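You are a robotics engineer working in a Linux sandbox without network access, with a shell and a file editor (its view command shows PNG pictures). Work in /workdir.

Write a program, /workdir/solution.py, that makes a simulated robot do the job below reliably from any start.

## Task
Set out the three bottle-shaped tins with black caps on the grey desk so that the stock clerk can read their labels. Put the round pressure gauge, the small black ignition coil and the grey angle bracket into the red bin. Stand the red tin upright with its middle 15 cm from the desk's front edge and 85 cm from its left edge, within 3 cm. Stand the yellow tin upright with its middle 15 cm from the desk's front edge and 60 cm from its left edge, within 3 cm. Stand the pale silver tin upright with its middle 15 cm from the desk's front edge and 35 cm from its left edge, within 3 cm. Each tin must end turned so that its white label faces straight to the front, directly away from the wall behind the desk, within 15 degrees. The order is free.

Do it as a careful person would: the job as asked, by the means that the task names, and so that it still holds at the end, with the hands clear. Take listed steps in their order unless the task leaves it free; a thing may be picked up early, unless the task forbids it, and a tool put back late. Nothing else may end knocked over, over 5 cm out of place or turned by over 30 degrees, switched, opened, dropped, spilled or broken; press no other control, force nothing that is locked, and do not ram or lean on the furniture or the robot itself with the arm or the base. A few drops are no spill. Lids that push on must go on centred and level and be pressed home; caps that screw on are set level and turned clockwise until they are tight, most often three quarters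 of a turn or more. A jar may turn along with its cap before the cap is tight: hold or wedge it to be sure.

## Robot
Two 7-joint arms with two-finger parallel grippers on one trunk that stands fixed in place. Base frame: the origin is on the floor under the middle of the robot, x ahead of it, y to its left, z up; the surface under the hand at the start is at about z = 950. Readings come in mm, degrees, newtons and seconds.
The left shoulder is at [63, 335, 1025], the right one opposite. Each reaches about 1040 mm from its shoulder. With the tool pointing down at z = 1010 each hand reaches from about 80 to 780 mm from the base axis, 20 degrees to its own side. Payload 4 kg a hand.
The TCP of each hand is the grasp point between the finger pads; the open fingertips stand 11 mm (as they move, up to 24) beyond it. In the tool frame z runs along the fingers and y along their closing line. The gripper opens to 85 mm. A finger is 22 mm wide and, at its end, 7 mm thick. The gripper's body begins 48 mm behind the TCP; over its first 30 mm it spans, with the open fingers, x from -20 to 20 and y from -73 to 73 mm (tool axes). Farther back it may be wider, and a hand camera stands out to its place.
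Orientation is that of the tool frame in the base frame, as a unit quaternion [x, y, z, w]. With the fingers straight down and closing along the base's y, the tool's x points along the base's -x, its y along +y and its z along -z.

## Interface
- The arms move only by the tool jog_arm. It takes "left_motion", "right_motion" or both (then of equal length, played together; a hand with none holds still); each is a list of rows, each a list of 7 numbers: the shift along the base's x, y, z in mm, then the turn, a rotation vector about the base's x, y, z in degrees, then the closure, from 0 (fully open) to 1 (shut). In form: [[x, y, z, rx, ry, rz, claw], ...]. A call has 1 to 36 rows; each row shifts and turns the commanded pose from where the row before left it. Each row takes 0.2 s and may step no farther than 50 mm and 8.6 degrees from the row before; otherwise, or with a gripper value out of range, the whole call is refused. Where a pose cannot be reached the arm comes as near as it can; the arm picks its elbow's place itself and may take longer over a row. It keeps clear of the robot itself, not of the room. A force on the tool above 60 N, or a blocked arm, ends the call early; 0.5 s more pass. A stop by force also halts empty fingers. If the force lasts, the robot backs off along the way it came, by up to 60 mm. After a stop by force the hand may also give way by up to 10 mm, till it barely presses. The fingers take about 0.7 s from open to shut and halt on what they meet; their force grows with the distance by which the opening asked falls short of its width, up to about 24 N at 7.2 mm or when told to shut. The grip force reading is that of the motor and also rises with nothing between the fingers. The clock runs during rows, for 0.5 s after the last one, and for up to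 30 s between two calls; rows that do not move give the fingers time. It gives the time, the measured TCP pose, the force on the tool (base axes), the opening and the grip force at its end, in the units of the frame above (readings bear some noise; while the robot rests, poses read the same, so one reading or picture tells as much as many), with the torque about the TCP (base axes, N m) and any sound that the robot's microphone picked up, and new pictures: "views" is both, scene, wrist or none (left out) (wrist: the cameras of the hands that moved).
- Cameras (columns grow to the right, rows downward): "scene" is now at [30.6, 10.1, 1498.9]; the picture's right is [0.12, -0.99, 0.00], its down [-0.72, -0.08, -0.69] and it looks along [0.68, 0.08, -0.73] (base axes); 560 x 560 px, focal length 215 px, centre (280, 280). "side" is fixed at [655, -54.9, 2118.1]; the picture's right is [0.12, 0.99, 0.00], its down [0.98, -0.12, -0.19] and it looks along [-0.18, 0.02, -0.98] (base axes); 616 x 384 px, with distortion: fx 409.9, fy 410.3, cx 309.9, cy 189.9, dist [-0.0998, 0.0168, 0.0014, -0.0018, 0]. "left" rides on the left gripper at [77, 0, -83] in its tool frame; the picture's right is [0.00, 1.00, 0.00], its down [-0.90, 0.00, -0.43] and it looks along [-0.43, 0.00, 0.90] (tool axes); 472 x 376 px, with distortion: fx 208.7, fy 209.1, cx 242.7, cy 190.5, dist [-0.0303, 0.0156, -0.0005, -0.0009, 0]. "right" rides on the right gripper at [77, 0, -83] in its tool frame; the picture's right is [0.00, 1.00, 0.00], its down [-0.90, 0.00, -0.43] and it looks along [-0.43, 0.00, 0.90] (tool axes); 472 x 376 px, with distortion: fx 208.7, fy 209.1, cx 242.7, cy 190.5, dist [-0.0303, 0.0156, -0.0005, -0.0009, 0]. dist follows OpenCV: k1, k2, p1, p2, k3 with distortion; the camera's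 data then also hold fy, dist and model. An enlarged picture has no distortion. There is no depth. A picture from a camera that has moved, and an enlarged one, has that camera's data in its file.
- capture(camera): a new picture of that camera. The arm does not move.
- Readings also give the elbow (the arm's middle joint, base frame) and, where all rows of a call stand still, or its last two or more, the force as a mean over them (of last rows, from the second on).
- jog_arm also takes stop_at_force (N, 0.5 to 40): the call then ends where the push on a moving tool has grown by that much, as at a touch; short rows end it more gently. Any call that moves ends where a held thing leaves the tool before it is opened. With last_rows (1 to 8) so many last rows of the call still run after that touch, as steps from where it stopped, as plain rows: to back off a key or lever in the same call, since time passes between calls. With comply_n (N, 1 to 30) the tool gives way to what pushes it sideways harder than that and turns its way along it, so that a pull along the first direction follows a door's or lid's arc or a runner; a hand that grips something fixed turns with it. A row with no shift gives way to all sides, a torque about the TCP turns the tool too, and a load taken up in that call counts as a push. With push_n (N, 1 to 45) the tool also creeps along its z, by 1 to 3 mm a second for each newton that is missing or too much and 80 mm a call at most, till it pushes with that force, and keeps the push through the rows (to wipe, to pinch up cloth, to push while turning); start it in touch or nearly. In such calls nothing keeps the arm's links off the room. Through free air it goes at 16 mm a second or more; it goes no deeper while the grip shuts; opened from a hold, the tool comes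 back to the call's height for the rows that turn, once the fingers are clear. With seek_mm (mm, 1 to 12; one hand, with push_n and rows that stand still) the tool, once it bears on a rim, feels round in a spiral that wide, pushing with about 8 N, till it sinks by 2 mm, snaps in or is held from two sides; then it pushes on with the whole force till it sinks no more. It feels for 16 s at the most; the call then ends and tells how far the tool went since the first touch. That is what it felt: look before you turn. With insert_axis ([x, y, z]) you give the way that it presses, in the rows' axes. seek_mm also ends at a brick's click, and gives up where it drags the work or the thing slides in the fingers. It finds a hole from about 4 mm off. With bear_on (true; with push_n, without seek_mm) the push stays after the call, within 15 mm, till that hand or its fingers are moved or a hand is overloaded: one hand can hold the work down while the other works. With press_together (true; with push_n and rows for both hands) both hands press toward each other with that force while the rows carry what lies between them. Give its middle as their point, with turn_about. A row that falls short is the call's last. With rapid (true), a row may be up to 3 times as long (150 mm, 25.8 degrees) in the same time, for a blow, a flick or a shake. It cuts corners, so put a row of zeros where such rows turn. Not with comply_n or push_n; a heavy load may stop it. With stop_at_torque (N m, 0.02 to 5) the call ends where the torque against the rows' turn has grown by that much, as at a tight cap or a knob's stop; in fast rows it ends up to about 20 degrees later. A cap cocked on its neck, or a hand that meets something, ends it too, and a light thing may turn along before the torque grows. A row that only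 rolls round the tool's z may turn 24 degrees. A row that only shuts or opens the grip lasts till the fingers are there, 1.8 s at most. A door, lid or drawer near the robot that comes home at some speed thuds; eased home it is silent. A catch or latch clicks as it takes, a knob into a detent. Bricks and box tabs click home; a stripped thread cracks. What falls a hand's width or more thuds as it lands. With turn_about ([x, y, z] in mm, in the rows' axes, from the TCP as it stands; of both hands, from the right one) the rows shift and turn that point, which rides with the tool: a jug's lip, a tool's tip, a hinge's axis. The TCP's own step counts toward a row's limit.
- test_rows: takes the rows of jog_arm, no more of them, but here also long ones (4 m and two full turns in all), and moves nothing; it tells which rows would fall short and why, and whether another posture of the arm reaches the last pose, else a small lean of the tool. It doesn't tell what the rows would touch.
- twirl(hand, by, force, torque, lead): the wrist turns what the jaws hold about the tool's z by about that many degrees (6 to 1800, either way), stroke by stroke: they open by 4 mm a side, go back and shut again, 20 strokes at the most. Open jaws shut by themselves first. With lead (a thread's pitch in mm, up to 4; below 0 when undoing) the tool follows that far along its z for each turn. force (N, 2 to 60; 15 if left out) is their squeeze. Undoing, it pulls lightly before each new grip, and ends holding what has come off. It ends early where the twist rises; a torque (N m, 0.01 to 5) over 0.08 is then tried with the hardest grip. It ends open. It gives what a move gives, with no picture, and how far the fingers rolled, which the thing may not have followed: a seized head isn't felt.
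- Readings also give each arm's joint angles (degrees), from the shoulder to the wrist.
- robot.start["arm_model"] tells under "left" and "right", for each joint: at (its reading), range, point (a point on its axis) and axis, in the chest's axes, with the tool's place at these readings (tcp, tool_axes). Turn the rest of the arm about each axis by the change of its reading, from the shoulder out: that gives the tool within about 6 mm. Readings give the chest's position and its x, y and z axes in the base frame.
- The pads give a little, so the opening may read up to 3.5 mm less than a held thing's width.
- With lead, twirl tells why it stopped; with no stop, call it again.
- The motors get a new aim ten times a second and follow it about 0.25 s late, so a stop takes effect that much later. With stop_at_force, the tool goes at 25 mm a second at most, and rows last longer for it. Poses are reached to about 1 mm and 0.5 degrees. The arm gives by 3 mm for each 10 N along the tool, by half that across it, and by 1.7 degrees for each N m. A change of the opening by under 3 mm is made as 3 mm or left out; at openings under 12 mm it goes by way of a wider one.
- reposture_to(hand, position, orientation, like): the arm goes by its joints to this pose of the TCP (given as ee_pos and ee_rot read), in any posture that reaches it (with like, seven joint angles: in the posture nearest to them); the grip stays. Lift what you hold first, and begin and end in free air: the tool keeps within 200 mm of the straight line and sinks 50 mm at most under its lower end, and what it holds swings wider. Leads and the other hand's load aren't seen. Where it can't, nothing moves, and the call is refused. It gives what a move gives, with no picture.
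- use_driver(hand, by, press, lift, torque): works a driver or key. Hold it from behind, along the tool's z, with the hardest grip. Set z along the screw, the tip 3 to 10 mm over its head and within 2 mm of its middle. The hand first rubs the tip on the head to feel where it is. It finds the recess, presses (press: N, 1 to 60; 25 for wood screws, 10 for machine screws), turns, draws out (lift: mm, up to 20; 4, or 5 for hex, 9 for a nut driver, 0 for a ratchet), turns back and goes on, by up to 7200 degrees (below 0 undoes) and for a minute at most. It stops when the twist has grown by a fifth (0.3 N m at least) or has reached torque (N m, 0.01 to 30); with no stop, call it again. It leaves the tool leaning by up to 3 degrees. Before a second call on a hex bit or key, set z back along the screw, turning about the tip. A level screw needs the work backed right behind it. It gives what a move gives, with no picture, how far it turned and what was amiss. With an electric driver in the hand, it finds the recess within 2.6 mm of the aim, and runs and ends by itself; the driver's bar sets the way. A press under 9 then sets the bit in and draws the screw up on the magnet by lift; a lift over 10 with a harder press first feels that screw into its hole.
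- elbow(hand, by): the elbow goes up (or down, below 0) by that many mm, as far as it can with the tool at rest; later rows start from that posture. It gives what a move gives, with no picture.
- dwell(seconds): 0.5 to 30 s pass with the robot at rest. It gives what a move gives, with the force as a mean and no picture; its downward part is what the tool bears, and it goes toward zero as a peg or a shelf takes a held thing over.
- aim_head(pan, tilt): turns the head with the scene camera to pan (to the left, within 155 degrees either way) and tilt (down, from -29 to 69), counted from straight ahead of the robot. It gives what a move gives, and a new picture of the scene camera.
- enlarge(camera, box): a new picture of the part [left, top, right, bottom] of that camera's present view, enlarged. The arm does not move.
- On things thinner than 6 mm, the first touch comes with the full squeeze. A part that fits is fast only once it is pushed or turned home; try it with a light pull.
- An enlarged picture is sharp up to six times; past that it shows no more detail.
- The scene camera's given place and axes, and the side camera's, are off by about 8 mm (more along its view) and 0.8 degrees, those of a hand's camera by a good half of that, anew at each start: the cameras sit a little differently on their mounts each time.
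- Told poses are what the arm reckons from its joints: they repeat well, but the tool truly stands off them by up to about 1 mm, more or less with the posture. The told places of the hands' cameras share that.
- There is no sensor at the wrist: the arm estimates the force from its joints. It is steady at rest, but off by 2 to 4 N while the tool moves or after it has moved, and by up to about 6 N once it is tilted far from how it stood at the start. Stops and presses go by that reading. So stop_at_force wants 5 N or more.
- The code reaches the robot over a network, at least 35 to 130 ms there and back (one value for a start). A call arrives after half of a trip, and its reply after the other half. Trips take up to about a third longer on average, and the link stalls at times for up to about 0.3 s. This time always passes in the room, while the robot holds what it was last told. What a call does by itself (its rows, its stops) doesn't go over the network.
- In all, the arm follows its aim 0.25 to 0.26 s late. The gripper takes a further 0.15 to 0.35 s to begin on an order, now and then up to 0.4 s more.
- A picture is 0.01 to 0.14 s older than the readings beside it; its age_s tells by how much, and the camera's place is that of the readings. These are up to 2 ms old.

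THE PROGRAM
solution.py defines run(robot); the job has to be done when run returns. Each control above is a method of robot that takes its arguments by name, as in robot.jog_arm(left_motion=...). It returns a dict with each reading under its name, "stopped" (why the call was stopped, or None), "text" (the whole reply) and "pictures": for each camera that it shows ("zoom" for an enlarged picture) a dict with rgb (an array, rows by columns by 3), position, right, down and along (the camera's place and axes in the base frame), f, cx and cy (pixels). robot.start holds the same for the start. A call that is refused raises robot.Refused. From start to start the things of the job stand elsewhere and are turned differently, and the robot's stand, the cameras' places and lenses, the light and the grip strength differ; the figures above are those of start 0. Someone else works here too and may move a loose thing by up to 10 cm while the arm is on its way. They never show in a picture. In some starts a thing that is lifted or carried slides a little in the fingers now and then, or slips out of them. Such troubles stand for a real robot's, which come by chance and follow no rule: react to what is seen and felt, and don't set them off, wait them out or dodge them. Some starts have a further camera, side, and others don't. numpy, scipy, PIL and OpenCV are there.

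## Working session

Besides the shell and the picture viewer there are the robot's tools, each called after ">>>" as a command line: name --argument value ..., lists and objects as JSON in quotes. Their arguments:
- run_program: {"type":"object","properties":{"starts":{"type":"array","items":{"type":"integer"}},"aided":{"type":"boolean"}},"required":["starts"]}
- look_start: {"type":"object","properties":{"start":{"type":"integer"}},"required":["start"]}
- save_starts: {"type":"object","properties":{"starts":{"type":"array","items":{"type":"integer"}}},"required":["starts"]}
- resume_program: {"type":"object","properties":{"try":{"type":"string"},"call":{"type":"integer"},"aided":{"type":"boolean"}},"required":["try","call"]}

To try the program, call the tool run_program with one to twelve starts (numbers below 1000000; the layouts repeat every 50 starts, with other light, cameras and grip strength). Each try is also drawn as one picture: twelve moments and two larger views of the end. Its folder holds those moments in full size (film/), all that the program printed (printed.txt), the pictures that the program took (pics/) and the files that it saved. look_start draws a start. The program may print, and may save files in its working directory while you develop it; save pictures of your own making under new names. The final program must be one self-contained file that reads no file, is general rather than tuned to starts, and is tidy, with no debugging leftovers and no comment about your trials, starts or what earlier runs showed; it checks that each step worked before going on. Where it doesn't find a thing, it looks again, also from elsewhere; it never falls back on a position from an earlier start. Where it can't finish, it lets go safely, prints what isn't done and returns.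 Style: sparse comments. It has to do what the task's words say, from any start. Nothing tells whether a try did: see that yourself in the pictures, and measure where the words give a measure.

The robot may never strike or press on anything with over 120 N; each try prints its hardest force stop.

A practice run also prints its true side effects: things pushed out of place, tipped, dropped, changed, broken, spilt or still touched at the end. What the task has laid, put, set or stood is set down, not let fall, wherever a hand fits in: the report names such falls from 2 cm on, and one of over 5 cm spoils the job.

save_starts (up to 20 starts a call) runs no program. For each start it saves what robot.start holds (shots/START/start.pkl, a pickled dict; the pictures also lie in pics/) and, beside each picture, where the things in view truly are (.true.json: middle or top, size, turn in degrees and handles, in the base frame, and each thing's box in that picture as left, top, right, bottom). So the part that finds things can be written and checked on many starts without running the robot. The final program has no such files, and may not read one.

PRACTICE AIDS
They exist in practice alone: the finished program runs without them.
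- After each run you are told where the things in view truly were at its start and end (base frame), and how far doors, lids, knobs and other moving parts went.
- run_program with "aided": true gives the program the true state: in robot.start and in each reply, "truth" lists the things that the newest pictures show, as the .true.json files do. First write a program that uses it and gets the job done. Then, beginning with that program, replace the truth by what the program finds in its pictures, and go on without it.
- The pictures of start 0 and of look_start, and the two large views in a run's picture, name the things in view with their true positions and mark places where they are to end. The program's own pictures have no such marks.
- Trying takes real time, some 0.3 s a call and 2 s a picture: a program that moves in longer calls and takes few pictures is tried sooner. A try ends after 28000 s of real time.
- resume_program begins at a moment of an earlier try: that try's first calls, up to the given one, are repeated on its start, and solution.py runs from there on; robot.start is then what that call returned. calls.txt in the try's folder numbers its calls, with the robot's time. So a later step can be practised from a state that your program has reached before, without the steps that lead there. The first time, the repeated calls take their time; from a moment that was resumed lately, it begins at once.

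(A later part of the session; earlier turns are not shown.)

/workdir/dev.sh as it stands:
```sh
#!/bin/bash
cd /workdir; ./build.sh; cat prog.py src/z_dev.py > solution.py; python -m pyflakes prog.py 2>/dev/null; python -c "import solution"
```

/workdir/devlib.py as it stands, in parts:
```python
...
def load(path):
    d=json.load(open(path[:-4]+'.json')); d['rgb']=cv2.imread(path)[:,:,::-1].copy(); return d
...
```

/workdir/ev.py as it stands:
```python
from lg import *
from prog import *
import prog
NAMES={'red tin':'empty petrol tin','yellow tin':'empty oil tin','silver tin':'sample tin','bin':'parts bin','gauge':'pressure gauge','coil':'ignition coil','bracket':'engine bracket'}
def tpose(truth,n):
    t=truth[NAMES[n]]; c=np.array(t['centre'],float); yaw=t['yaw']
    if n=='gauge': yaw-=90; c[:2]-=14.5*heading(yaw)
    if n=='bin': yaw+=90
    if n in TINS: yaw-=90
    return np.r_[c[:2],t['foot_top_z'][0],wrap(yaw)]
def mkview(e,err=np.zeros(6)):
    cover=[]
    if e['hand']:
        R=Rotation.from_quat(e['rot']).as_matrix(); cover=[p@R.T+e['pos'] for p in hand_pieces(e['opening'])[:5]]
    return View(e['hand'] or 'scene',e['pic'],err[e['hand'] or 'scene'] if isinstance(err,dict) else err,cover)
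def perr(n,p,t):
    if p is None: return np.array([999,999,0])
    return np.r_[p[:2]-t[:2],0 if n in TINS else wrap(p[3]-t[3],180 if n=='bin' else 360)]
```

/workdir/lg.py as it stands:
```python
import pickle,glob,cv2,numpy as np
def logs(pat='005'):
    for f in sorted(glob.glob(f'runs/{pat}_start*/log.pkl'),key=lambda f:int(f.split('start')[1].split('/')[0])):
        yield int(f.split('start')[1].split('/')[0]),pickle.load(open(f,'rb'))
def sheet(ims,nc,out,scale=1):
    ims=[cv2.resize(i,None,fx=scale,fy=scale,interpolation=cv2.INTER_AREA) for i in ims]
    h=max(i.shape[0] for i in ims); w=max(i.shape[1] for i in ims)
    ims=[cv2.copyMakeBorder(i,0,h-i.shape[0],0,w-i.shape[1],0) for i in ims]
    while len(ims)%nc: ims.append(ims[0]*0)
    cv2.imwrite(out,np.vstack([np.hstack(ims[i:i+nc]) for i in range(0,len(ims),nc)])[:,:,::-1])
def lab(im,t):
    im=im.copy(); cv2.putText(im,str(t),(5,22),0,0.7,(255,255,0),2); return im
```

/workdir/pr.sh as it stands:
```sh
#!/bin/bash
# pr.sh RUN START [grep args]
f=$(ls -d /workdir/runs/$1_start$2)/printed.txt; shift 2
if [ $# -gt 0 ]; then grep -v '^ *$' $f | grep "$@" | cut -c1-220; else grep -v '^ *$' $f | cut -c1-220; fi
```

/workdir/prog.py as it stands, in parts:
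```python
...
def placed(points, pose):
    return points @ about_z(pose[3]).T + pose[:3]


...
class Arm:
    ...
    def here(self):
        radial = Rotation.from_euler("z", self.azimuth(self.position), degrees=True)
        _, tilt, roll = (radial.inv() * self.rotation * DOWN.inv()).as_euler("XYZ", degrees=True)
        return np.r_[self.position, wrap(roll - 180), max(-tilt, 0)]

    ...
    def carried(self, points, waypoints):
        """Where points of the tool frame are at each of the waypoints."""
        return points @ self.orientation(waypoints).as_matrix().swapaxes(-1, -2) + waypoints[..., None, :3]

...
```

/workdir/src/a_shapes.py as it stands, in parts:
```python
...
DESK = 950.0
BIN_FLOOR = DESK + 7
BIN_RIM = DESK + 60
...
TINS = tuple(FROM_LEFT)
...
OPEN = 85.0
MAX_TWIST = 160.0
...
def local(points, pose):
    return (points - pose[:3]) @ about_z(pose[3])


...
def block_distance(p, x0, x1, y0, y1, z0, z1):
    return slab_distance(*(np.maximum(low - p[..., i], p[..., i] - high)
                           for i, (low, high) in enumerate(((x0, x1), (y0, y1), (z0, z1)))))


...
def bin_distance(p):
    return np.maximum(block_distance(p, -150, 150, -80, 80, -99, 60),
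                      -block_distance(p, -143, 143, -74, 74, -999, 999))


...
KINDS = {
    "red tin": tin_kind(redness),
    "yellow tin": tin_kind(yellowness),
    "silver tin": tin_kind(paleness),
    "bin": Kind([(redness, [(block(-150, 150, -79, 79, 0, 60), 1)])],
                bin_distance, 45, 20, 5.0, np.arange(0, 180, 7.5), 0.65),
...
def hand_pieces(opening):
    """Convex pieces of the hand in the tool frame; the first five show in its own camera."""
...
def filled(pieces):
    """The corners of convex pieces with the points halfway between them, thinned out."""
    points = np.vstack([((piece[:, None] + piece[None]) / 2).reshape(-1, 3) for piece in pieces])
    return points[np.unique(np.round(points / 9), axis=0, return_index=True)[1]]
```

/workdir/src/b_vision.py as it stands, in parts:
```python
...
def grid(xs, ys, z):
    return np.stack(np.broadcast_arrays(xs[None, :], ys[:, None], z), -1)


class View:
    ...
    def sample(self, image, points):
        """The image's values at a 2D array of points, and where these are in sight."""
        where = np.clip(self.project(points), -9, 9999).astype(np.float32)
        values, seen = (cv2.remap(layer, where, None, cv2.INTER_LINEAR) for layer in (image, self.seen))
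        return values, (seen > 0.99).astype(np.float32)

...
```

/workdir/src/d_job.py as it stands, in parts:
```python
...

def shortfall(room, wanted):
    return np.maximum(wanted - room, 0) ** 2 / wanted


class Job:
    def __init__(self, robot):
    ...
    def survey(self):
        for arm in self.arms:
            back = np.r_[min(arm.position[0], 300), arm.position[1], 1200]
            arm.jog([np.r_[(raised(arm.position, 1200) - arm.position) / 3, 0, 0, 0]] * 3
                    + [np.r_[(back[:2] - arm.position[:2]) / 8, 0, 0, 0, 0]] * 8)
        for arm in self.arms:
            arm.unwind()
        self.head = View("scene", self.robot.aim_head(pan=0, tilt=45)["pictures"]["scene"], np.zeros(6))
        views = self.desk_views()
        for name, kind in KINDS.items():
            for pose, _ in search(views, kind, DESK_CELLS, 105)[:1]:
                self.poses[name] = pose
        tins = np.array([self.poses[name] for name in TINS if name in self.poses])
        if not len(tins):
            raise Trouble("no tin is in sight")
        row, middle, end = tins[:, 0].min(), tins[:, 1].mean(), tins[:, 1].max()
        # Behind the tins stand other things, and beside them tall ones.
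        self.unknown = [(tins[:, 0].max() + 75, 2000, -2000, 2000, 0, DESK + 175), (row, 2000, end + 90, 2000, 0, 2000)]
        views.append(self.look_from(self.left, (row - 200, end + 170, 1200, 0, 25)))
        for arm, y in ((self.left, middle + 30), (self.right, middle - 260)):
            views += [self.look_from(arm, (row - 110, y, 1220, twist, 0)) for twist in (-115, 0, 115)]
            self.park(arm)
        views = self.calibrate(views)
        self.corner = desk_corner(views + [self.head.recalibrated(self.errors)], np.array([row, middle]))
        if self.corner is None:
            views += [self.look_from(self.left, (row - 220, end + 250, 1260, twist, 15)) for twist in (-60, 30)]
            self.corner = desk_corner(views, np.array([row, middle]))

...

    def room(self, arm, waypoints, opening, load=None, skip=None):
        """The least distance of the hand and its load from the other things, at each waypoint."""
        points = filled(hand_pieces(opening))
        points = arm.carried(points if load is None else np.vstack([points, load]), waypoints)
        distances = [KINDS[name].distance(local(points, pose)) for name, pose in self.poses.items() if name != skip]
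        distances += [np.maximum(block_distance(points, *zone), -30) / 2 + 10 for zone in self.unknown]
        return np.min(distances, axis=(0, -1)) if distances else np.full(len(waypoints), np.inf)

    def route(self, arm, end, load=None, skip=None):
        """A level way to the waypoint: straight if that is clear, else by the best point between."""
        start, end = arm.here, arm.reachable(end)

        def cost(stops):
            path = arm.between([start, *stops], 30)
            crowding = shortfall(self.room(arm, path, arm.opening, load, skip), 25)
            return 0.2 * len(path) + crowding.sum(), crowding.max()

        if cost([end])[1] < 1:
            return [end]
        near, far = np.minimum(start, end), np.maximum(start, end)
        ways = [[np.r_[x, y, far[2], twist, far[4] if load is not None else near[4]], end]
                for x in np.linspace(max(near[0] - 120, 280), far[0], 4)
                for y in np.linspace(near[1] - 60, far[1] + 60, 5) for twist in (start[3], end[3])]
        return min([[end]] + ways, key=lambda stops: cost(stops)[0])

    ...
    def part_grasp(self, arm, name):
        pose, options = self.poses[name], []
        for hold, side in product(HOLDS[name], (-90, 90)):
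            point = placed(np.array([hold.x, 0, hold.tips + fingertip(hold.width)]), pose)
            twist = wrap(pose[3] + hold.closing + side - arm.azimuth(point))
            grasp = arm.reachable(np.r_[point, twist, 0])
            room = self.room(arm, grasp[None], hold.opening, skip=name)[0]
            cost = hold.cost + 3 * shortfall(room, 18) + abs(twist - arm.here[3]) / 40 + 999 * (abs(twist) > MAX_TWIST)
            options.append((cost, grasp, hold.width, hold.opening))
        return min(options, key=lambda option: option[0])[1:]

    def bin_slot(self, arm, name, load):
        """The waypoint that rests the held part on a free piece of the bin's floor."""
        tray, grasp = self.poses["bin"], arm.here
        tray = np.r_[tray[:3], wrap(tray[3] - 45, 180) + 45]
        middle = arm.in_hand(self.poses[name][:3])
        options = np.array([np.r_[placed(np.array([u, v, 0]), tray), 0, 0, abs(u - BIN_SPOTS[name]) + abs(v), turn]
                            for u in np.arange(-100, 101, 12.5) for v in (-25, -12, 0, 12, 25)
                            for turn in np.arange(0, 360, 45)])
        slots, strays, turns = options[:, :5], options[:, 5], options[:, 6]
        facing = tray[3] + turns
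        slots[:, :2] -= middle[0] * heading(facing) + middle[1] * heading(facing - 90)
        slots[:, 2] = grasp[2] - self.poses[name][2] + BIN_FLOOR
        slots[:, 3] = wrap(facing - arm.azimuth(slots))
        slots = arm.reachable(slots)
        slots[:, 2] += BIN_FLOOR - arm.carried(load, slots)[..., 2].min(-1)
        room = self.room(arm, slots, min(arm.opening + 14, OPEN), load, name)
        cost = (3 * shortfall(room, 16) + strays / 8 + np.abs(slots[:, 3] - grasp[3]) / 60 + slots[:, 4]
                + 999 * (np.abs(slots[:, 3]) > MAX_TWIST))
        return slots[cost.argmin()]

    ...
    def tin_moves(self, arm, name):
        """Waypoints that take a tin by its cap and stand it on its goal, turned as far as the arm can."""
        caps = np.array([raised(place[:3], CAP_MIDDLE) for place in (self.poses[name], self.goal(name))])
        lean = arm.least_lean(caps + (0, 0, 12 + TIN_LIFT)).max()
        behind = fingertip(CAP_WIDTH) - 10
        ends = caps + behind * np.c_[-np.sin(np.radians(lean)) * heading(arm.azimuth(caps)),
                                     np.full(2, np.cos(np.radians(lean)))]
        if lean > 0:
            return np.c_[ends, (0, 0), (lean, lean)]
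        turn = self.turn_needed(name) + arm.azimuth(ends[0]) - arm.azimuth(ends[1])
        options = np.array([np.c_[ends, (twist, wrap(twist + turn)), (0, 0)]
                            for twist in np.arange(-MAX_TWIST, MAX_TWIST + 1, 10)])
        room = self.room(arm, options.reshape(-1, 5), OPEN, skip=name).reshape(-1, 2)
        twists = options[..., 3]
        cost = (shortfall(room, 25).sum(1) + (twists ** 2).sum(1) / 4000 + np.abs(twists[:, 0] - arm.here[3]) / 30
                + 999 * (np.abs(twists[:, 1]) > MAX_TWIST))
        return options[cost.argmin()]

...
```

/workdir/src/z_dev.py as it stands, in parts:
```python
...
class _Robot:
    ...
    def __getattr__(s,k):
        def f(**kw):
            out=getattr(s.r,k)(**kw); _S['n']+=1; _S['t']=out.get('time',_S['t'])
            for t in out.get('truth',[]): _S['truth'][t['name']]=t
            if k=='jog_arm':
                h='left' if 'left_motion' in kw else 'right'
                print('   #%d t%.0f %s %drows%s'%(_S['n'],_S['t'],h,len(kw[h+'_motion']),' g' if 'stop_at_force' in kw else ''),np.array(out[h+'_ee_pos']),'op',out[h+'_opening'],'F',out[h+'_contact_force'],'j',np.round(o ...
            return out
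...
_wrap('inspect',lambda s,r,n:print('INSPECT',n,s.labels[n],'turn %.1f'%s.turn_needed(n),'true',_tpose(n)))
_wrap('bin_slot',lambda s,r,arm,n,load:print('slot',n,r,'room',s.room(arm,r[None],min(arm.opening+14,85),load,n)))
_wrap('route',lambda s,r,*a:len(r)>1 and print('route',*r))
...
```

```bash
cd /workdir && ./pr.sh 008 0 | cut -c1-170 | head -150
```

```text
   #1 t3 left 11rows [ 299.6   50.2 1200.3] op 85.3 F [-0.5, -0.8, 0.3] j [ 38   9 -14  69   2 103 128]   
   #2 t6 right 11rows [ 299.3 -249.9 1200.9] op 85.3 F [1.3, -1.4, 0.6] j [ -77   18 -120   84   16  105  139]   
   #9 t54 left 6rows [ 428.   427.8 1199.8] op 85.3 F [-0.6, 0.5, -0.2] j [ 0 -9 12 92  3 72 -2]   
   #11 t60 left 24rows [ 517.4  107.5 1220.2] op 85.3 F [-1.0, -1.4, 0.2] j [ 22  29 -10  36   5 111 114]   
   #13 t64 left 17rows [ 517.7  107.8 1220.3] op 85.3 F [1.2, -0.6, -1.5] j [ 29  29   9  35  -6 112   3]   
   #15 t68 left 17rows [ 517.9  107.7 1220.6] op 85.3 F [-0.1, 0.1, -1.2] j [  37   30   30   35  -17  114 -106]   
   #17 t71 left 12rows [ 329.3  469.9 1199.9] op 85.3 F [0.4, -0.5, -0.7] j [ 12  -2  38  80   1 102   0]   
   #18 t74 right 12rows [ 518.1 -182.2 1219.8] op 85.3 F [-0.7, -0.9, 0.9] j [  13   26  -11   41    6  111 -118]   
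   #20 t79 right 17rows [ 518.4 -182.1 1219.9] op 85.3 F [-1.4, -1.0, 1.8] j [  5  28 -32  40  17 113  -8]   
   #22 t83 right 17rows [ 518.2 -182.7 1220.3] op 85.3 F [0.3, -0.7, 1.5] j [ -2  32 -54  40  29 115 100]   
   #24 t88 right 24rows [ 330.3 -469.9 1200.3] op 85.3 F [0.8, 0.0, -0.9] j [-49   0 -21  78   0 102   1]   
SURVEY corner [302.7 696.7 950.   -0.1] {'scene': [-0.4, -2.7, 21.0, 0.5, 0.6, -0.6], 'left': [5.8, 0.9, 3.0, -0.7, 0.0, 0.1], 'right': [-1.7, -1.9, -7.0, -0.5, -0.1, -0.
   red tin [ 648.8 -107.9  950.     0. ] ERR [0.8 0.1 0.  0. ]
   yellow tin [637.7  70.9 950.    0. ] ERR [ 0.7 -0.1  0.   0. ]
   silver tin [642.8 243.8 950.    0. ] ERR [1.8 0.8 0.  0. ]
   bin [ 688.9 -384.6  950.    89.9] ERR [ 6.9 -4.6  0.  -0.1]
   gauge [ 386.  -261.9  950.    31. ] ERR [ 0.9 -0.6  0.  -4. ]
   coil [ 400.3 -399.8  950.   347.3] ERR [ 0.3 -3.8  0.  -0.7]
   bracket [362.3 -72.  950.  179.3] ERR [ 0.3 -1.   0.  -0.7]
   #25 t100 right 10rows [ 658.7 -384.4 1199.9] op 85.3 F [-0.7, -0.2, 1.5] j [-12  39 -28  26  21 105  -6]   
spot bin right 40 True [0.85, 0.84] [ 684.6 -376.1  950.    90. ] ERR [2.6 3.9 0.  0. ]
   #27 t103 right 9rows [ 385.7 -262.9 1174.8] op 85.3 F [-0.2, -2.1, 0.7] j [-27   5 -42  79   3  97  16]   
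spot gauge right 25 True [0.81, 0.41] [ 385.  -260.7  950.    32.5] ERR [-0.1  0.7  0.  -2.5]
   #29 t106 right 5rows [ 385.4 -260.7 1047.6] op 85.3 F [-0.2, -1.3, 1.6] j [-25   7 -41 101   5  74  16]   
spot gauge right 25 True [0.77, 0.49] [ 387.9 -262.8  950.    36.5] ERR [ 2.7 -1.5  0.   1.5]
   #31 t107 right 2rows [ 387.6 -262.8 1026.4] op 85.3 F [0.5, -1.5, 2.2] j [-28   9 -46 104   7  70  17]   
   #32 t110 right 9rows g [ 387.8 -262.8  971.7] op 85.3 F [-0.3, 0.2, 2.4] j [-26  13 -44 111  11  60  14]   
   #33 t112 right 4rows [ 387.9 -262.6  972.2] op 64.5 F [-0.1, 0.1, 1.6] j [-26  13 -44 110  10  61  14]   
slot gauge [ 672.5 -376.1  979.3  138.9    0. ] room [0.2]
   #34 t114 right 4rows [ 387.5 -262.3 1046.1] op 64.5 F [0.9, -0.8, -2.5] j [-28   8 -45 101   6  74  19]   
route [ 410.8 -319.2 1046.3  138.9    0. ] [ 672.5 -376.1 1046.3  138.9    0. ]
   #35 t120 right 27rows [ 674.5 -377.3 1046.1] op 64.5 F [-1.6, -0.1, -1.7] j [-16  51 -43  35  32 101 127]   
   #36 t121 right 3rows [ 671.  -375.8 1007.2] op 64.5 F [0.3, -1.0, -2.1] j [-19  51 -45  44  33  94 124]   
   #37 t124 right 11rows g [ 672.5 -376.7  976.4] op 64.5 F [-0.6, -1.7, -0.2] j [-20  52 -44  49  33  89 123] stopped in row 11 (right hand): the force on the tool chang
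   #38 t126 right 4rows [ 672.5 -376.6  976.4] op 79.3 F [-0.7, -1.5, 1.8] j [-20  52 -44  49  33  89 123]   
   #39 t128 right 4rows [ 672.3 -376.2 1026.8] op 79.3 F [0.2, -1.3, -0.7] j [-17  51 -44  40  33  97 126]   
   #40 t130 right 7rows [ 672.3 -375.7 1174.7] op 79.3 F [-0.8, -0.1, -0.7] j [-14  42 -43  27  33 104 130]   
   #41 t131 right 4rows [ 672.3 -375.8 1174.7] op 85.3 F [-0.8, -0.1, -0.6] j [-14  42 -43  27  33 104 130]   
spot gauge right 30 True [0.9, 0.43] [ 673.3 -376.7  957.   136.5] ERR [0.2 0.7 3.  2.5]
   #43 t137 right 20rows [ 655.4 -375.9 1198.8] op 85.3 F [0.0, -0.1, 0.6] j [-12  38 -27  28  19 104  -6]   
spot bin right 40 True [0.79, 0.78] [ 684.6 -376.6  950.    90. ] ERR [2.6 3.4 0.  0. ]
   #45 t140 right 8rows [ 399.8 -400.  1175.2] op 72.0 F [2.2, -0.1, 2.3] j [-37   6 -28  77   3  98  -4]   
spot coil right 25 True [0.74, 0.5] [ 400.3 -397.3  950.   348.8] ERR [ 0.3 -1.3  0.   0.8]
   #47 t142 right 4rows [ 401.1 -397.  1049.6] op 72.0 F [0.1, -0.2, 1.8] j [-36   8 -28  98   4  75  -4]   
spot coil right 25 True [0.72, 0.51] [ 400.3 -397.3  950.   348.8] ERR [ 0.3 -1.3  0.   0.8]
   #49 t144 right 2rows [ 400.3 -397.  1030. ] op 72.0 F [-0.6, -0.2, 2.7] j [-36   8 -27 102   4  71  -4]   
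   #50 t147 right 9rows g [ 400.5 -397.5  974.6] op 72.0 F [0.1, -0.4, 2.7] j [-36  12 -30 109   7  61  -8]   
   #51 t149 right 4rows [ 400.4 -397.5  974.6] op 46.0 F [-0.5, -0.4, 1.3] j [-36  12 -30 109   7  61  -8]   
slot coil [ 672.3 -301.4  981.8 -138.2    0. ] room [2.1]
   #52 t150 right 4rows [ 400.  -397.2 1049.1] op 46.0 F [0.2, -1.3, -0.8] j [-38   8 -30  99   4  74  -4]   
route [ 410.8 -349.3 1049.1 -138.2    0. ] [ 672.3 -301.4 1048.8 -138.2    0. ]
   #53 t157 right 30rows [ 673.2 -303.4 1049.1] op 46.0 F [-1.2, -0.3, -1.9] j [  -3   47  -18   36   13   98 -142]   
   #54 t158 right 3rows [ 671.5 -300.9 1009.9] op 46.0 F [-1.4, 0.5, 0.6] j [  -4   46  -17   46   13   89 -144]   
   #55 t161 right 11rows g [ 672.6 -301.8  978.6] op 46.0 F [-0.3, -0.6, 3.7] j [  -4   47  -17   49   12   85 -144] stopped in row 11 (right hand): the force on the tool
   #56 t163 right 4rows [ 672.9 -300.8  978.7] op 60.3 F [-0.3, -1.4, 3.2] j [  -4   47  -17   49   12   85 -144]   
   #57 t164 right 4rows [ 673.1 -301.1 1028.6] op 60.3 F [-0.2, -0.6, 0.0] j [  -2   47  -16   40   12   94 -143]   
   #58 t167 right 7rows [ 672.8 -301.5 1175.4] op 60.3 F [-1.3, -0.9, -0.7] j [  -1   39  -14   28   10  102 -141]   
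   #59 t169 right 4rows [ 672.9 -301.5 1175.1] op 85.3 F [-1.2, -0.8, -0.1] j [  -1   39  -14   28   10  102 -141]   
spot coil right 30 True [0.73, 0.42] [ 673.2 -301.6  957.   228.7] ERR [ 0.2 -0.6  3.   3.7]
   #61 t174 right 21rows [ 653.6 -376.2 1199.7] op 85.3 F [-0.7, -0.6, -0.2] j [-14  38 -35  28  25 104  -7]   
spot bin right 40 True [0.76, 0.76] [ 684.4 -375.3  950.    90. ] ERR [2.4 4.7 0.  0. ]
   #63 t179 right 15rows [ 320.3  -71.1 1175.2] op 36.4 F [-0.9, -1.8, -0.1] j [ -1  16 -64  73  14  99  30]   
spot bracket right 25 True [0.92, 0.39] [362.3 -72.  950.  179.3] ERR [ 0.3 -1.   0.  -0.7]
   #65 t181 right 4rows [ 321.3  -71.7 1060.5] op 36.4 F [-0.5, -0.7, 2.2] j [ -4  18 -64  93  16  79  27]   
spot bracket right 25 True [0.91, 0.47] [363.  -72.  950.  179.3] ERR [ 1.  -1.   0.  -0.7]
   #67 t183 right 2rows [ 321.1  -71.7 1040.5] op 36.4 F [-0.2, -2.3, 1.9] j [ -4  19 -63  96  17  76  26]   
   #68 t186 right 9rows g [321.4 -71.5 984.9] op 36.4 F [-0.2, -1.6, 2.8] j [  0  22 -60 103  21  67  22]   
   #69 t188 right 4rows [321.2 -71.5 984.9] op 8.1 F [-1.2, -1.8, 2.6] j [  0  22 -60 104  21  67  22]   
slot bracket [ 655.1 -479.9  992.4  148.7    0. ] room [1.6]
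   #70 t189 right 4rows [ 321.3  -71.4 1059.4] op 8.1 F [-1.5, 0.3, -1.8] j [ -4  18 -64  93  16  79  27]   
route [ 280.  -407.8 1059.4  148.7    0. ] [ 655.1 -479.9 1059.4  148.7    0. ]
   #71 t196 right 30rows [ 655.8 -481.  1059. ] op 8.1 F [-1.0, -0.2, -1.0] j [-21  48 -24  34  17 100 142]   
   #72 t198 right 3rows [ 654.2 -479.1 1021.1] op 8.1 F [0.4, -1.5, -1.6] j [-22  47 -24  42  17  93 141]   
   #73 t199 right 12rows g [ 655.1 -479.5 1013.8] op 8.1 F [-0.2, -1.7, -0.4] j [-23  47 -24  44  17  91 142] stopped in row 5 (right hand): the force on the tool changed
   #74 t201 right 9rows g [ 655.2 -479.4  999.2] op 8.1 F [0.7, -1.8, 1.2] j [-22  47 -24  46  18  89 141] stopped in row 8 (right hand): the force on the tool changed by
   #75 t203 right 4rows [ 655.3 -479.4  999.1] op 22.4 F [0.8, -1.9, 0.8] j [-22  48 -24  46  18  90 141]   
   #76 t205 right 4rows [ 655.  -479.2 1049.2] op 22.4 F [0.8, -0.7, -0.2] j [-21  47 -24  36  17  98 142]   
   #77 t206 right 6rows [ 655.8 -479.5 1175.1] op 22.4 F [-1.5, -1.1, -0.2] j [-20  41 -24  26  18 104 144]   
   #78 t209 right 4rows [ 655.  -479.6 1175.1] op 85.3 F [-0.1, -1.7, -0.7] j [-20  40 -24  27  18 103 144]   
spot bracket right 30 True [0.86, 0.64] [ 680.4 -448.4  957.   226. ] ERR [-0.6 -0.4  3.   0. ]
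   #80 t215 right 24rows [ 329.5 -469.2 1199.8] op 85.3 F [0.3, -0.5, 0.9] j [-28  -1  -1  79   0 102   1]   
spot red tin scene 30 True [0.85, 0.81] [ 648.8 -109.1  950.     0. ] ERR [ 0.8 -1.1  0.   0. ]
INSPECT red tin None turn -170.1 true [ 648. -108.  950.   -5.]
   #82 t219 right 13rows [ 646.7 -110.2 1201.6] op 85.3 F [-1.0, -1.1, 0.8] j [ 14  38 -21  28  15  98  -4]   
spot red tin right 25 True [0.96] [ 648.8 -109.1  950.     0. ] ERR [ 0.8 -1.1  0.   0. ]
   #84 t220 right 2rows [ 647.1 -110.6 1163.2] op 85.3 F [-0.2, -0.6, 0.6] j [ 15  41 -20  28  15 100  -4]   
   #85 t222 right 6rows g [ 646.  -109.6 1127.7] op 85.3 F [0.0, -0.7, 2.4] j [ 13  39 -21  39  14  92  -6]   
   #86 t225 right 4rows [ 646.  -109.6 1128.5] op 44.7 F [-0.9, -0.7, 3.2] j [ 14  39 -21  38  14  92  -6]   
   #87 t226 right 2rows [ 646.4 -109.7 1152.1] op 44.7 F [-1.6, -1.1, 0.8] j [ 15  41 -20  30  15  99  -5]   
   #88 t228 right 9rows [ 448.8 -154.4 1152.8] op 44.7 F [0.3, -0.8, -0.5] j [  4   8 -24  80   4  81  -3]   
   #89 t231 right 10rows g [ 448.7 -154.1 1128.6] op 44.7 F [-0.9, 0.5, 2.9] j [  4   8 -24  84   4  77  -3] stopped in row 9 (right hand): the force on the tool changed 
   #90 t233 right 4rows [ 448.8 -154.1 1128.5] op 85.3 F [-0.6, 0.6, 2.5] j [  4   8 -24  84   4  77  -2]   
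   #91 t234 right 4rows [ 449.5 -154.4 1178.7] op 85.3 F [-1.4, -0.4, 0.5] j [  4   9 -24  74   4  86  -2]   
   #92 t237 right 10rows [ 329.  -469.9 1199.3] op 85.3 F [-0.2, 0.1, 1.0] j [-24  -1   4  79   0 102   1]   
spot red tin scene 30 True [0.84, 0.75] [ 450.2 -156.6  950.     0. ] ERR [-0.8 -2.6  0.   0. ]
INSPECT red tin None turn -159.6 true [ 451. -154.  950.    0.]
spot red tin scene 30 True [0.84, 0.71] [ 451.2 -156.6  950.     0. ] ERR [ 0.2 -2.6  0.   0. ]
INSPECT red tin None turn -159.6 true [ 451. -154.  950.    0.]
   #95 t241 right 16rows [ 451.9 -156.5 1202.5] op 85.3 F [-0.7, -1.7, -0.4] j [ 10  19 -24  56   8 106  45]   
spot red tin right 25 True [0.96] [ 451.2 -155.6  950.     0. ] ERR [ 0.2 -1.6  0.   0. ]
   #97 t242 right 2rows [ 450.4 -156.5 1163.5] op 85.3 F [0.1, -1.1, -0.1] j [  8  18 -24  65   7  98  45]   
   #98 t245 right 6rows g [ 452.1 -155.4 1127.9] op 85.3 F [0.0, -1.7, 2.7] j [  8  18 -24  72   7  92  44]   
   #99 t247 right 4rows [ 451.9 -155.3 1128.1] op 44.7 F [-0.3, -1.7, 2.5] j [  8  17 -24  72   7  92  44]   
   #100 t248 right 2rows [ 452.  -155.1 1152. ] op 44.7 F [0.9, -0.7, -1.3] j [  8  18 -24  68   7  96  45]   
   #101 t253 right 23rows [ 452.3 -153.3 1152.4] op 44.7 F [-0.6, -0.9, -0.9] j [  26   16    4   68   -1   96 -108]   
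   #102 t256 right 10rows g [ 451.8 -153.  1128.4] op 44.7 F [-0.6, 0.6, 1.5] j [  27   16    3   73   -1   92 -109] stopped in row 10 (right hand): the force on the tool
   #103 t258 right 4rows [ 451.8 -153.  1128.4] op 85.3 F [-0.6, 0.7, 1.1] j [  27   16    3   73   -1   92 -109]   
   #104 t259 right 4rows [ 450.9 -153.2 1178.4] op 85.3 F [0.8, -1.0, 0.2] j [  27   17    4   62   -1  101 -108]   
   #105 t262 right 11rows [ 330.2 -470.6 1199.6] op 85.3 F [0.9, 0.7, 0.6] j [ -6  -1  21  79   0 102   1]   
spot red tin scene 30 True [0.84, 0.73] [ 453.5 -157.7  950.     0. ] ERR [ 0.5 -2.7  0.   0. ]
INSPECT red tin 194.14320317435673 turn -14.2 true [ 453. -155.  950. -159.]
spot red tin scene 30 True [0.84, 0.78] [ 453.5 -157.7  950.     0. ] ERR [ 0.5 -2.7  0.   0. ]
INSPECT red tin 194.64320317435673 turn -14.7 true [ 453. -155.  950. -159.]
   #108 t266 right 10rows [ 453.8 -156.  1202.4] op 85.3 F [-1.4, -1.8, 0.8] j [ 22  18  -3  56   1 106   0]   
spot red tin right 25 True [0.96] [ 453.5 -155.4  950.     0. ] ERR [ 0.5 -0.4  0.   0. ]
   #110 t267 right 2rows [ 453.3 -156.7 1163.3] op 85.3 F [-0.7, -0.4, 0.6] j [21 17 -4 65  1 98  0]   
   #111 t269 right 6rows g [ 453.8 -154.8 1128.6] op 85.3 F [0.1, -0.3, 3.4] j [21 16 -4 72  1 92  0]   
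   #112 t271 right 4rows [ 453.5 -154.7 1128.9] op 44.7 F [0.1, 0.7, 5.6] j [21 16 -4 72  1 92  0]   
   #113 t272 right 2rows [ 453.8 -155.3 1152.1] op 44.7 F [-1.1, -0.1, -1.2] j [21 16 -4 68  1 96  0]   
   #114 t274 right 4rows [ 450.8 -153.4 1153.2] op 44.7 F [0.5, -0.2, -1.3] j [ 23  16  -2  68   0  96 -14]   
   #115 t276 right 10rows g [ 451.5 -153.3 1128.8] op 44.7 F [-0.9, -1.3, 2.6] j [ 23  16  -2  72   0  92 -15] stopped in row 9 (right hand): the force on the tool change
   #116 t278 right 4rows [ 451.5 -153.2 1128.8] op 85.3 F [-0.7, -1.4, 2.4] j [ 23  16  -2  72   0  92 -15]   
   #117 t280 right 4rows [ 450.7 -153.3 1179.1] op 85.3 F [-0.6, -1.4, 1.4] j [ 23  17  -2  62   0 101 -15]   
   #118 t282 right 10rows [ 330.1 -470.5 1199.5] op 85.3 F [0.1, 1.6, 0.8] j [ -6  -1  21  80   0 101   0]   
spot red tin scene 30 True [0.85, 0.72] [ 451.2 -155.9  950.     0. ] ERR [ 1.2 -2.9  0.   0. ]
INSPECT red tin 185.25712189105022 turn -5.4 true [ 450. -153.  950. -174.]
spot yellow tin scene 30 True [0.87, 0.82] [635.9  70.9 950.    0. ] ERR [-1.1 -0.1  0.   0. ]
INSPECT yellow tin -88.14084212289063 turn -92.0 true [637.  71. 950. -82.]
   #121 t286 left 14rows [ 634.3   71.3 1202.2] op 85.3 F [-1.0, -1.2, -0.7] j [ 29  36  18  29 -13  98   4]   
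spot yellow tin left 25 True [0.9] [638.9  70.9 950.    0. ] ERR [ 1.9 -0.1  0.   0. ]
   #123 t288 left 2rows [ 636.    71.9 1163.1] op 85.3 F [-0.8, -0.8, 0.1] j [ 29  39  17  31 -13  97   5]   
   #124 t290 left 6rows g [ 636.8   71.5 1127.6] op 85.3 F [-0.1, -2.4, -1.7] j [ 30  38  17  38 -12  92   5]   
   #125 t292 left 4rows [ 636.9   71.8 1127.9] op 44.7 F [-0.1, -2.7, -2.1] j [ 30  38  17  38 -12  92   5]   
   #126 t293 left 2rows [ 637.2   72.2 1152.1] op 44.7 F [-0.5, -0.7, -2.2] j [ 28  40  17  30 -13  98   5]   
   #127 t295 left 9rows [ 449.1   97.8 1152.9] op 44.7 F [0.9, -0.5, -1.6] j [41 10 13 78 -3 80  4]   
   #128 t298 left 10rows g [ 449.    97.7 1128.3] op 44.7 F [-0.3, -0.2, -0.9] j [41 10 13 82 -3 76  3] stopped in row 10 (left hand): the force on the tool changed by as
   #129 t300 left 4rows [ 448.9   97.5 1128.2] op 85.3 F [-0.1, -0.2, -1.2] j [41 10 13 82 -3 76  3]   
   #130 t302 left 4rows [ 449.2   97.4 1178.2] op 85.3 F [-0.4, -1.4, -1.1] j [40 10 13 72 -3 86  3]   
   #131 t305 left 11rows [ 329.7  470.2 1199.8] op 85.3 F [0.6, -1.2, -0.8] j [ 11  -2  38  80   1 102   0]   
spot yellow tin scene 30 True [0.87, 0.83] [447.6  95.3 950.    0. ] ERR [-0.4 -0.7  0.   0. ]
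INSPECT yellow tin -86.57565363141578 turn -93.5 true [448.  96. 950. -89.]
spot yellow tin scene 30 True [0.87, 0.75] [447.6  95.3 950.    0. ] ERR [-0.4 -0.7  0.   0. ]
INSPECT yellow tin -93.57565218007511 turn -86.5 true [448.  96. 950. -89.]
   #134 t308 left 11rows [ 448.5   95.  1202.3] op 85.3 F [0.1, -0.8, -0.6] j [ 39  21  16  51  -6 108  -5]   
spot yellow tin left 25 True [0.89] [450.6  95.3 950.    0. ] ERR [ 2.6 -0.7  0.   0. ]
   #136 t309 left 2rows [ 450.2   95.5 1163.2] op 85.3 F [-0.1, -0.4, -0.7] j [ 40  20  15  61  -5 100  -5]   
   #137 t311 left 6rows g [ 450.5   95.4 1127.6] op 85.3 F [-0.3, -1.1, 0.4] j [40 20 15 68 -5 93 -5]   
   #138 t314 left 4rows [ 450.5   95.6 1127.9] op 44.5 F [-0.2, -0.8, 0.4] j [40 20 15 68 -5 93 -5]   
   #139 t315 left 2rows [ 450.5   95.4 1152.5] op 44.5 F [0.1, -0.8, -2.6] j [40 20 14 63 -5 98 -5]   
   #140 t318 left 13rows [ 451.8   96.5 1153.2] op 44.5 F [-0.4, -1.7, -1.1] j [30 20  0 62  0 98 78]   
```

View /workdir/runs/008_start0/film.png

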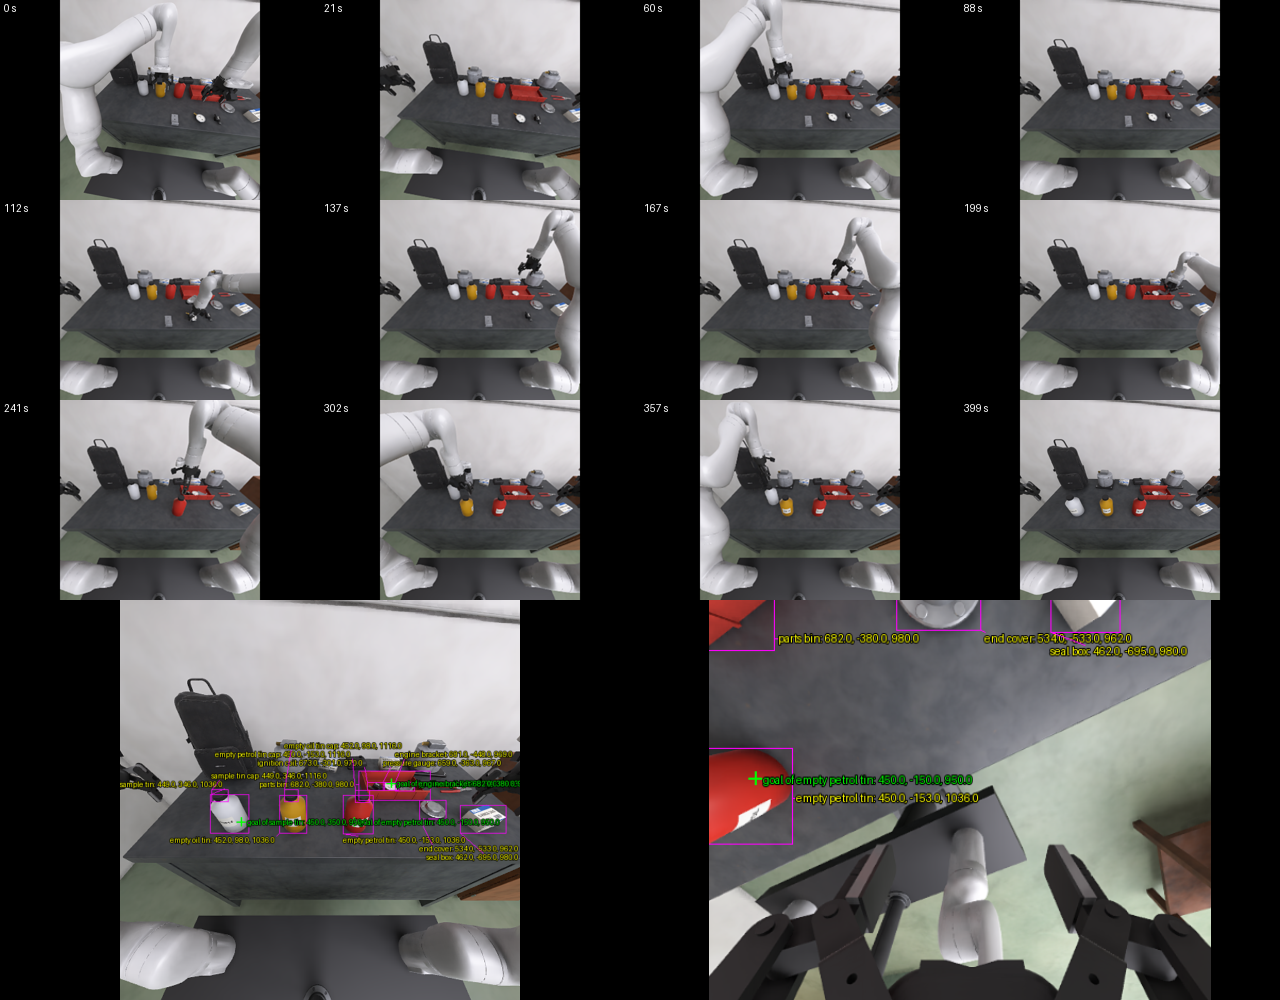

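```bash
cd /workdir && cat > vw.py <<'E'
import pickle,glob,sys
from ev import *
def views(run,start):
    V=pickle.load(open(glob.glob(f'runs/{run}_start{start}/views.pkl')[0],'rb'))
    return {e['n']:(View(e['camera'],e['picture'],e['error'],e['cover']),e['truth']) for e in V}
def planview(v,pose,z,hx,hy,res=0.5,step=10):
    xs=np.arange(-hx,hx,res); ys=np.arange(hy,-hy,-res)
    im=v.sample(v.rgb,placed(grid(xs,ys,z-pose[2]),pose))[0]; im=(255*(im/255)**0.8).astype(np.uint8)
    if step:
        for i,x in enumerate(xs):
            if abs(x%step)<1e-6: im[::3 if x%50==0 else 9,i]=(0,255,255)
        for i,y in enumerate(ys):
            if abs(y%step)<1e-6: im[i,::3 if y%50==0 else 9]=(0,255,255)
    return im
if __name__=='__main__':
    V=views(sys.argv[1],sys.argv[2]); ns=[int(a) for a in sys.argv[3:]]
    if not ns: print([(n,v.camera) for n,(v,_) in V.items()])
    else: sheet([lab(V[n][0].rgb.astype(np.uint8),n) for n in ns],min(3,len(ns)),'v/vw.png')
E
python - <<'E'
from vw import *
V=views('008',0); t=tpose(V[26][1],'bin')
sheet([planview(V[26][0],t,954,170,100),planview(V[26][0],t,1010,170,100),planview(V[79][0],t,954,170,100),cv2.resize(V[79][0].rgb.astype(np.uint8),None,fx=1.06,fy=1.06)],2,'v/bin.png')
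E
```

```text
(no output)
```

View /workdir/v/bin.png

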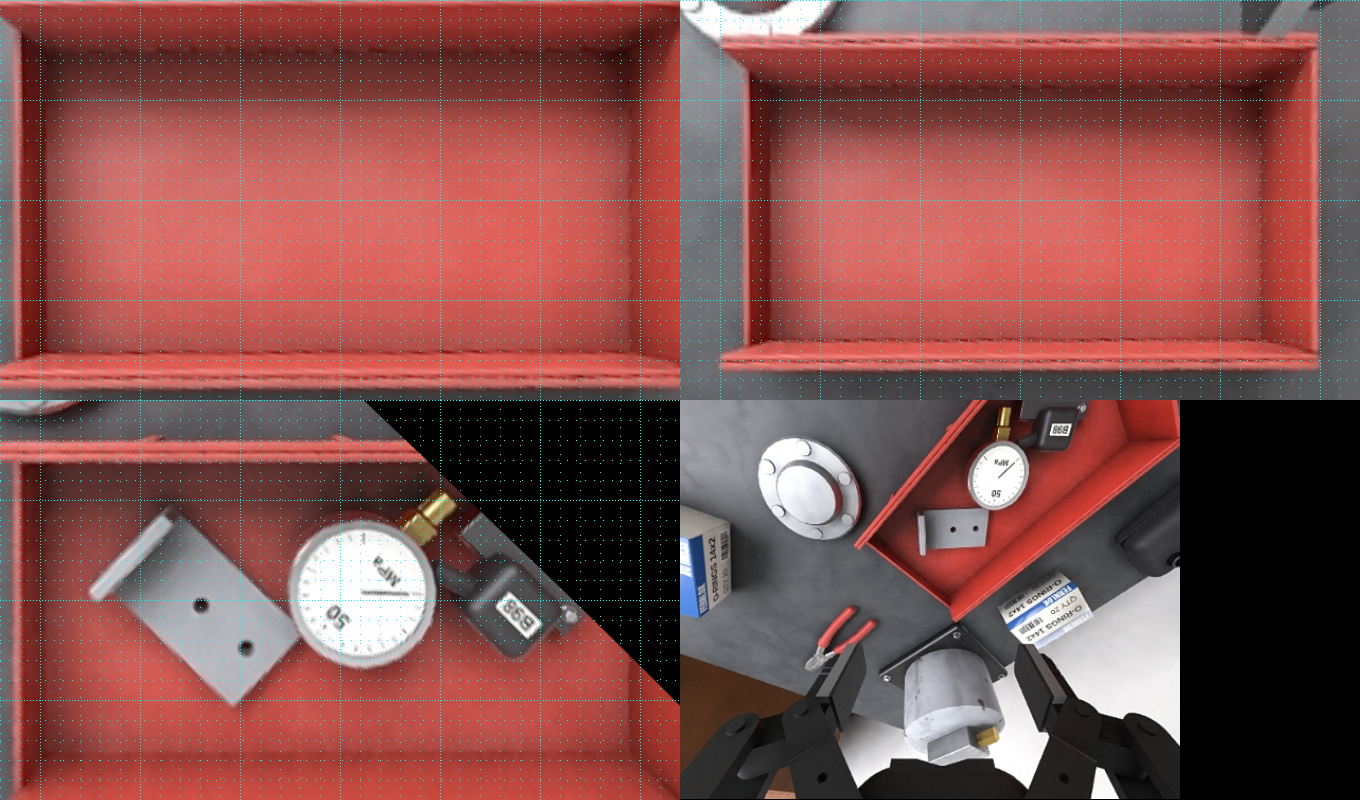

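```bash
cd /workdir && python - <<'E'
s=open('src/a_shapes.py').read()
s=s.replace('BIN_FLOOR = DESK + 7','BIN_FLOOR = DESK + 4').replace('-143, 143, -74, 74','-145, 145, -75, 75')
open('src/a_shapes.py','w').write(s)
s=open('src/d_job.py').read()
s=s.replace('''

def shortfall(room, wanted):
    return np.maximum(wanted - room, 0) ** 2 / wanted
''','')
a=s.index('    def room('); b=s.index('    def route(')
s=s[:a]+'''    def crowding(self, arm, waypoints, opening, wanted, load=None, skip=None):
        """For each waypoint, a cost for all that comes nearer than wanted to the hand and its load."""
        points = filled(hand_pieces(opening))
        points = arm.carried(points if load is None else np.vstack([points, load]), waypoints)
        gaps = [KINDS[name].distance(local(points, pose)) for name, pose in self.poses.items() if name != skip]
        gaps += [np.maximum(block_distance(points, *zone), -60) / 3 + wanted - 8 for zone in self.unknown]
        return sum((np.maximum(wanted - gap.min(-1), 0) ** 2 / wanted for gap in gaps), np.zeros(len(waypoints)))

'''+s[b:]
s=s.replace('crowding = shortfall(self.room(arm, path, arm.opening, load, skip), 25)','crowding = self.crowding(arm, path, arm.opening, 25, load, skip)')
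s=s.replace('''            room = self.room(arm, grasp[None], hold.opening, skip=name)[0]
            cost = hold.cost + 3 * shortfall(room, 18) + abs(twist - arm.here[3]) / 40 + 999 * (abs(twist) > MAX_TWIST)
''','''            cost = (hold.cost + 3 * self.crowding(arm, grasp[None], hold.opening, 18, skip=name)[0]
                    + abs(twist - arm.here[3]) / 40 + 999 * (abs(twist) > MAX_TWIST))
''')
s=s.replace('''        room = self.room(arm, slots, min(arm.opening + 14, OPEN), load, name)
        cost = (3 * shortfall(room, 16) + strays / 8 + np.abs(slots[:, 3] - grasp[3]) / 60 + slots[:, 4]
                + 999 * (np.abs(slots[:, 3]) > MAX_TWIST))''','''        cost = (3 * self.crowding(arm, slots, min(arm.opening + 14, OPEN), 18, load, name) + strays / 6
                + np.abs(slots[:, 3] - grasp[3]) / 60 + slots[:, 4] / 2 + 999 * (np.abs(slots[:, 3]) > MAX_TWIST))''')
s=s.replace('''        room = self.room(arm, options.reshape(-1, 5), OPEN, skip=name).reshape(-1, 2)
''','''        crowding = self.crowding(arm, options.reshape(-1, 5), OPEN, 25, skip=name).reshape(-1, 2)
''').replace('shortfall(room, 25).sum(1)','crowding.sum(1)')
s=s.replace('''        # Behind the tins stand other things, and beside them tall ones.
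        self.unknown = [(tins[:, 0].max() + 75, 2000, -2000, 2000, 0, DESK + 175), (row, 2000, end + 90, 2000, 0, 2000)]
''','''        self.unknown = [(row, 2000, end + 80, 2000, 0, 2000)]
        for name, spare in zip((*TINS, "bin"), (40, 40, 40, 120)):
            if name in self.poses:
                x, y, _ = placed(np.vstack(KINDS[name].body), self.poses[name]).T
                self.unknown.append((x.max() + 25, 2000, y.min() - spare, y.max() + spare, 0, DESK + 175))
''')
s=s.replace('for turn in np.arange(0, 360, 45)])','for turn in np.arange(0, 360, 30)])')
open('src/d_job.py','w').write(s)
s=open('src/z_dev.py').read()
s=s.replace("'room',s.room(arm,r[None],min(arm.opening+14,85),load,n)","'crowd',s.crowding(arm,r[None],min(arm.opening+14,85),18,load,n)")
s=s.replace("out['stopped'] or ''","(out['stopped'] or '').replace('the force on the tool changed by as much as was asked','TOUCH')")
open('src/z_dev.py','w').write(s)
E
./dev.sh
```

```text
(no output)
```

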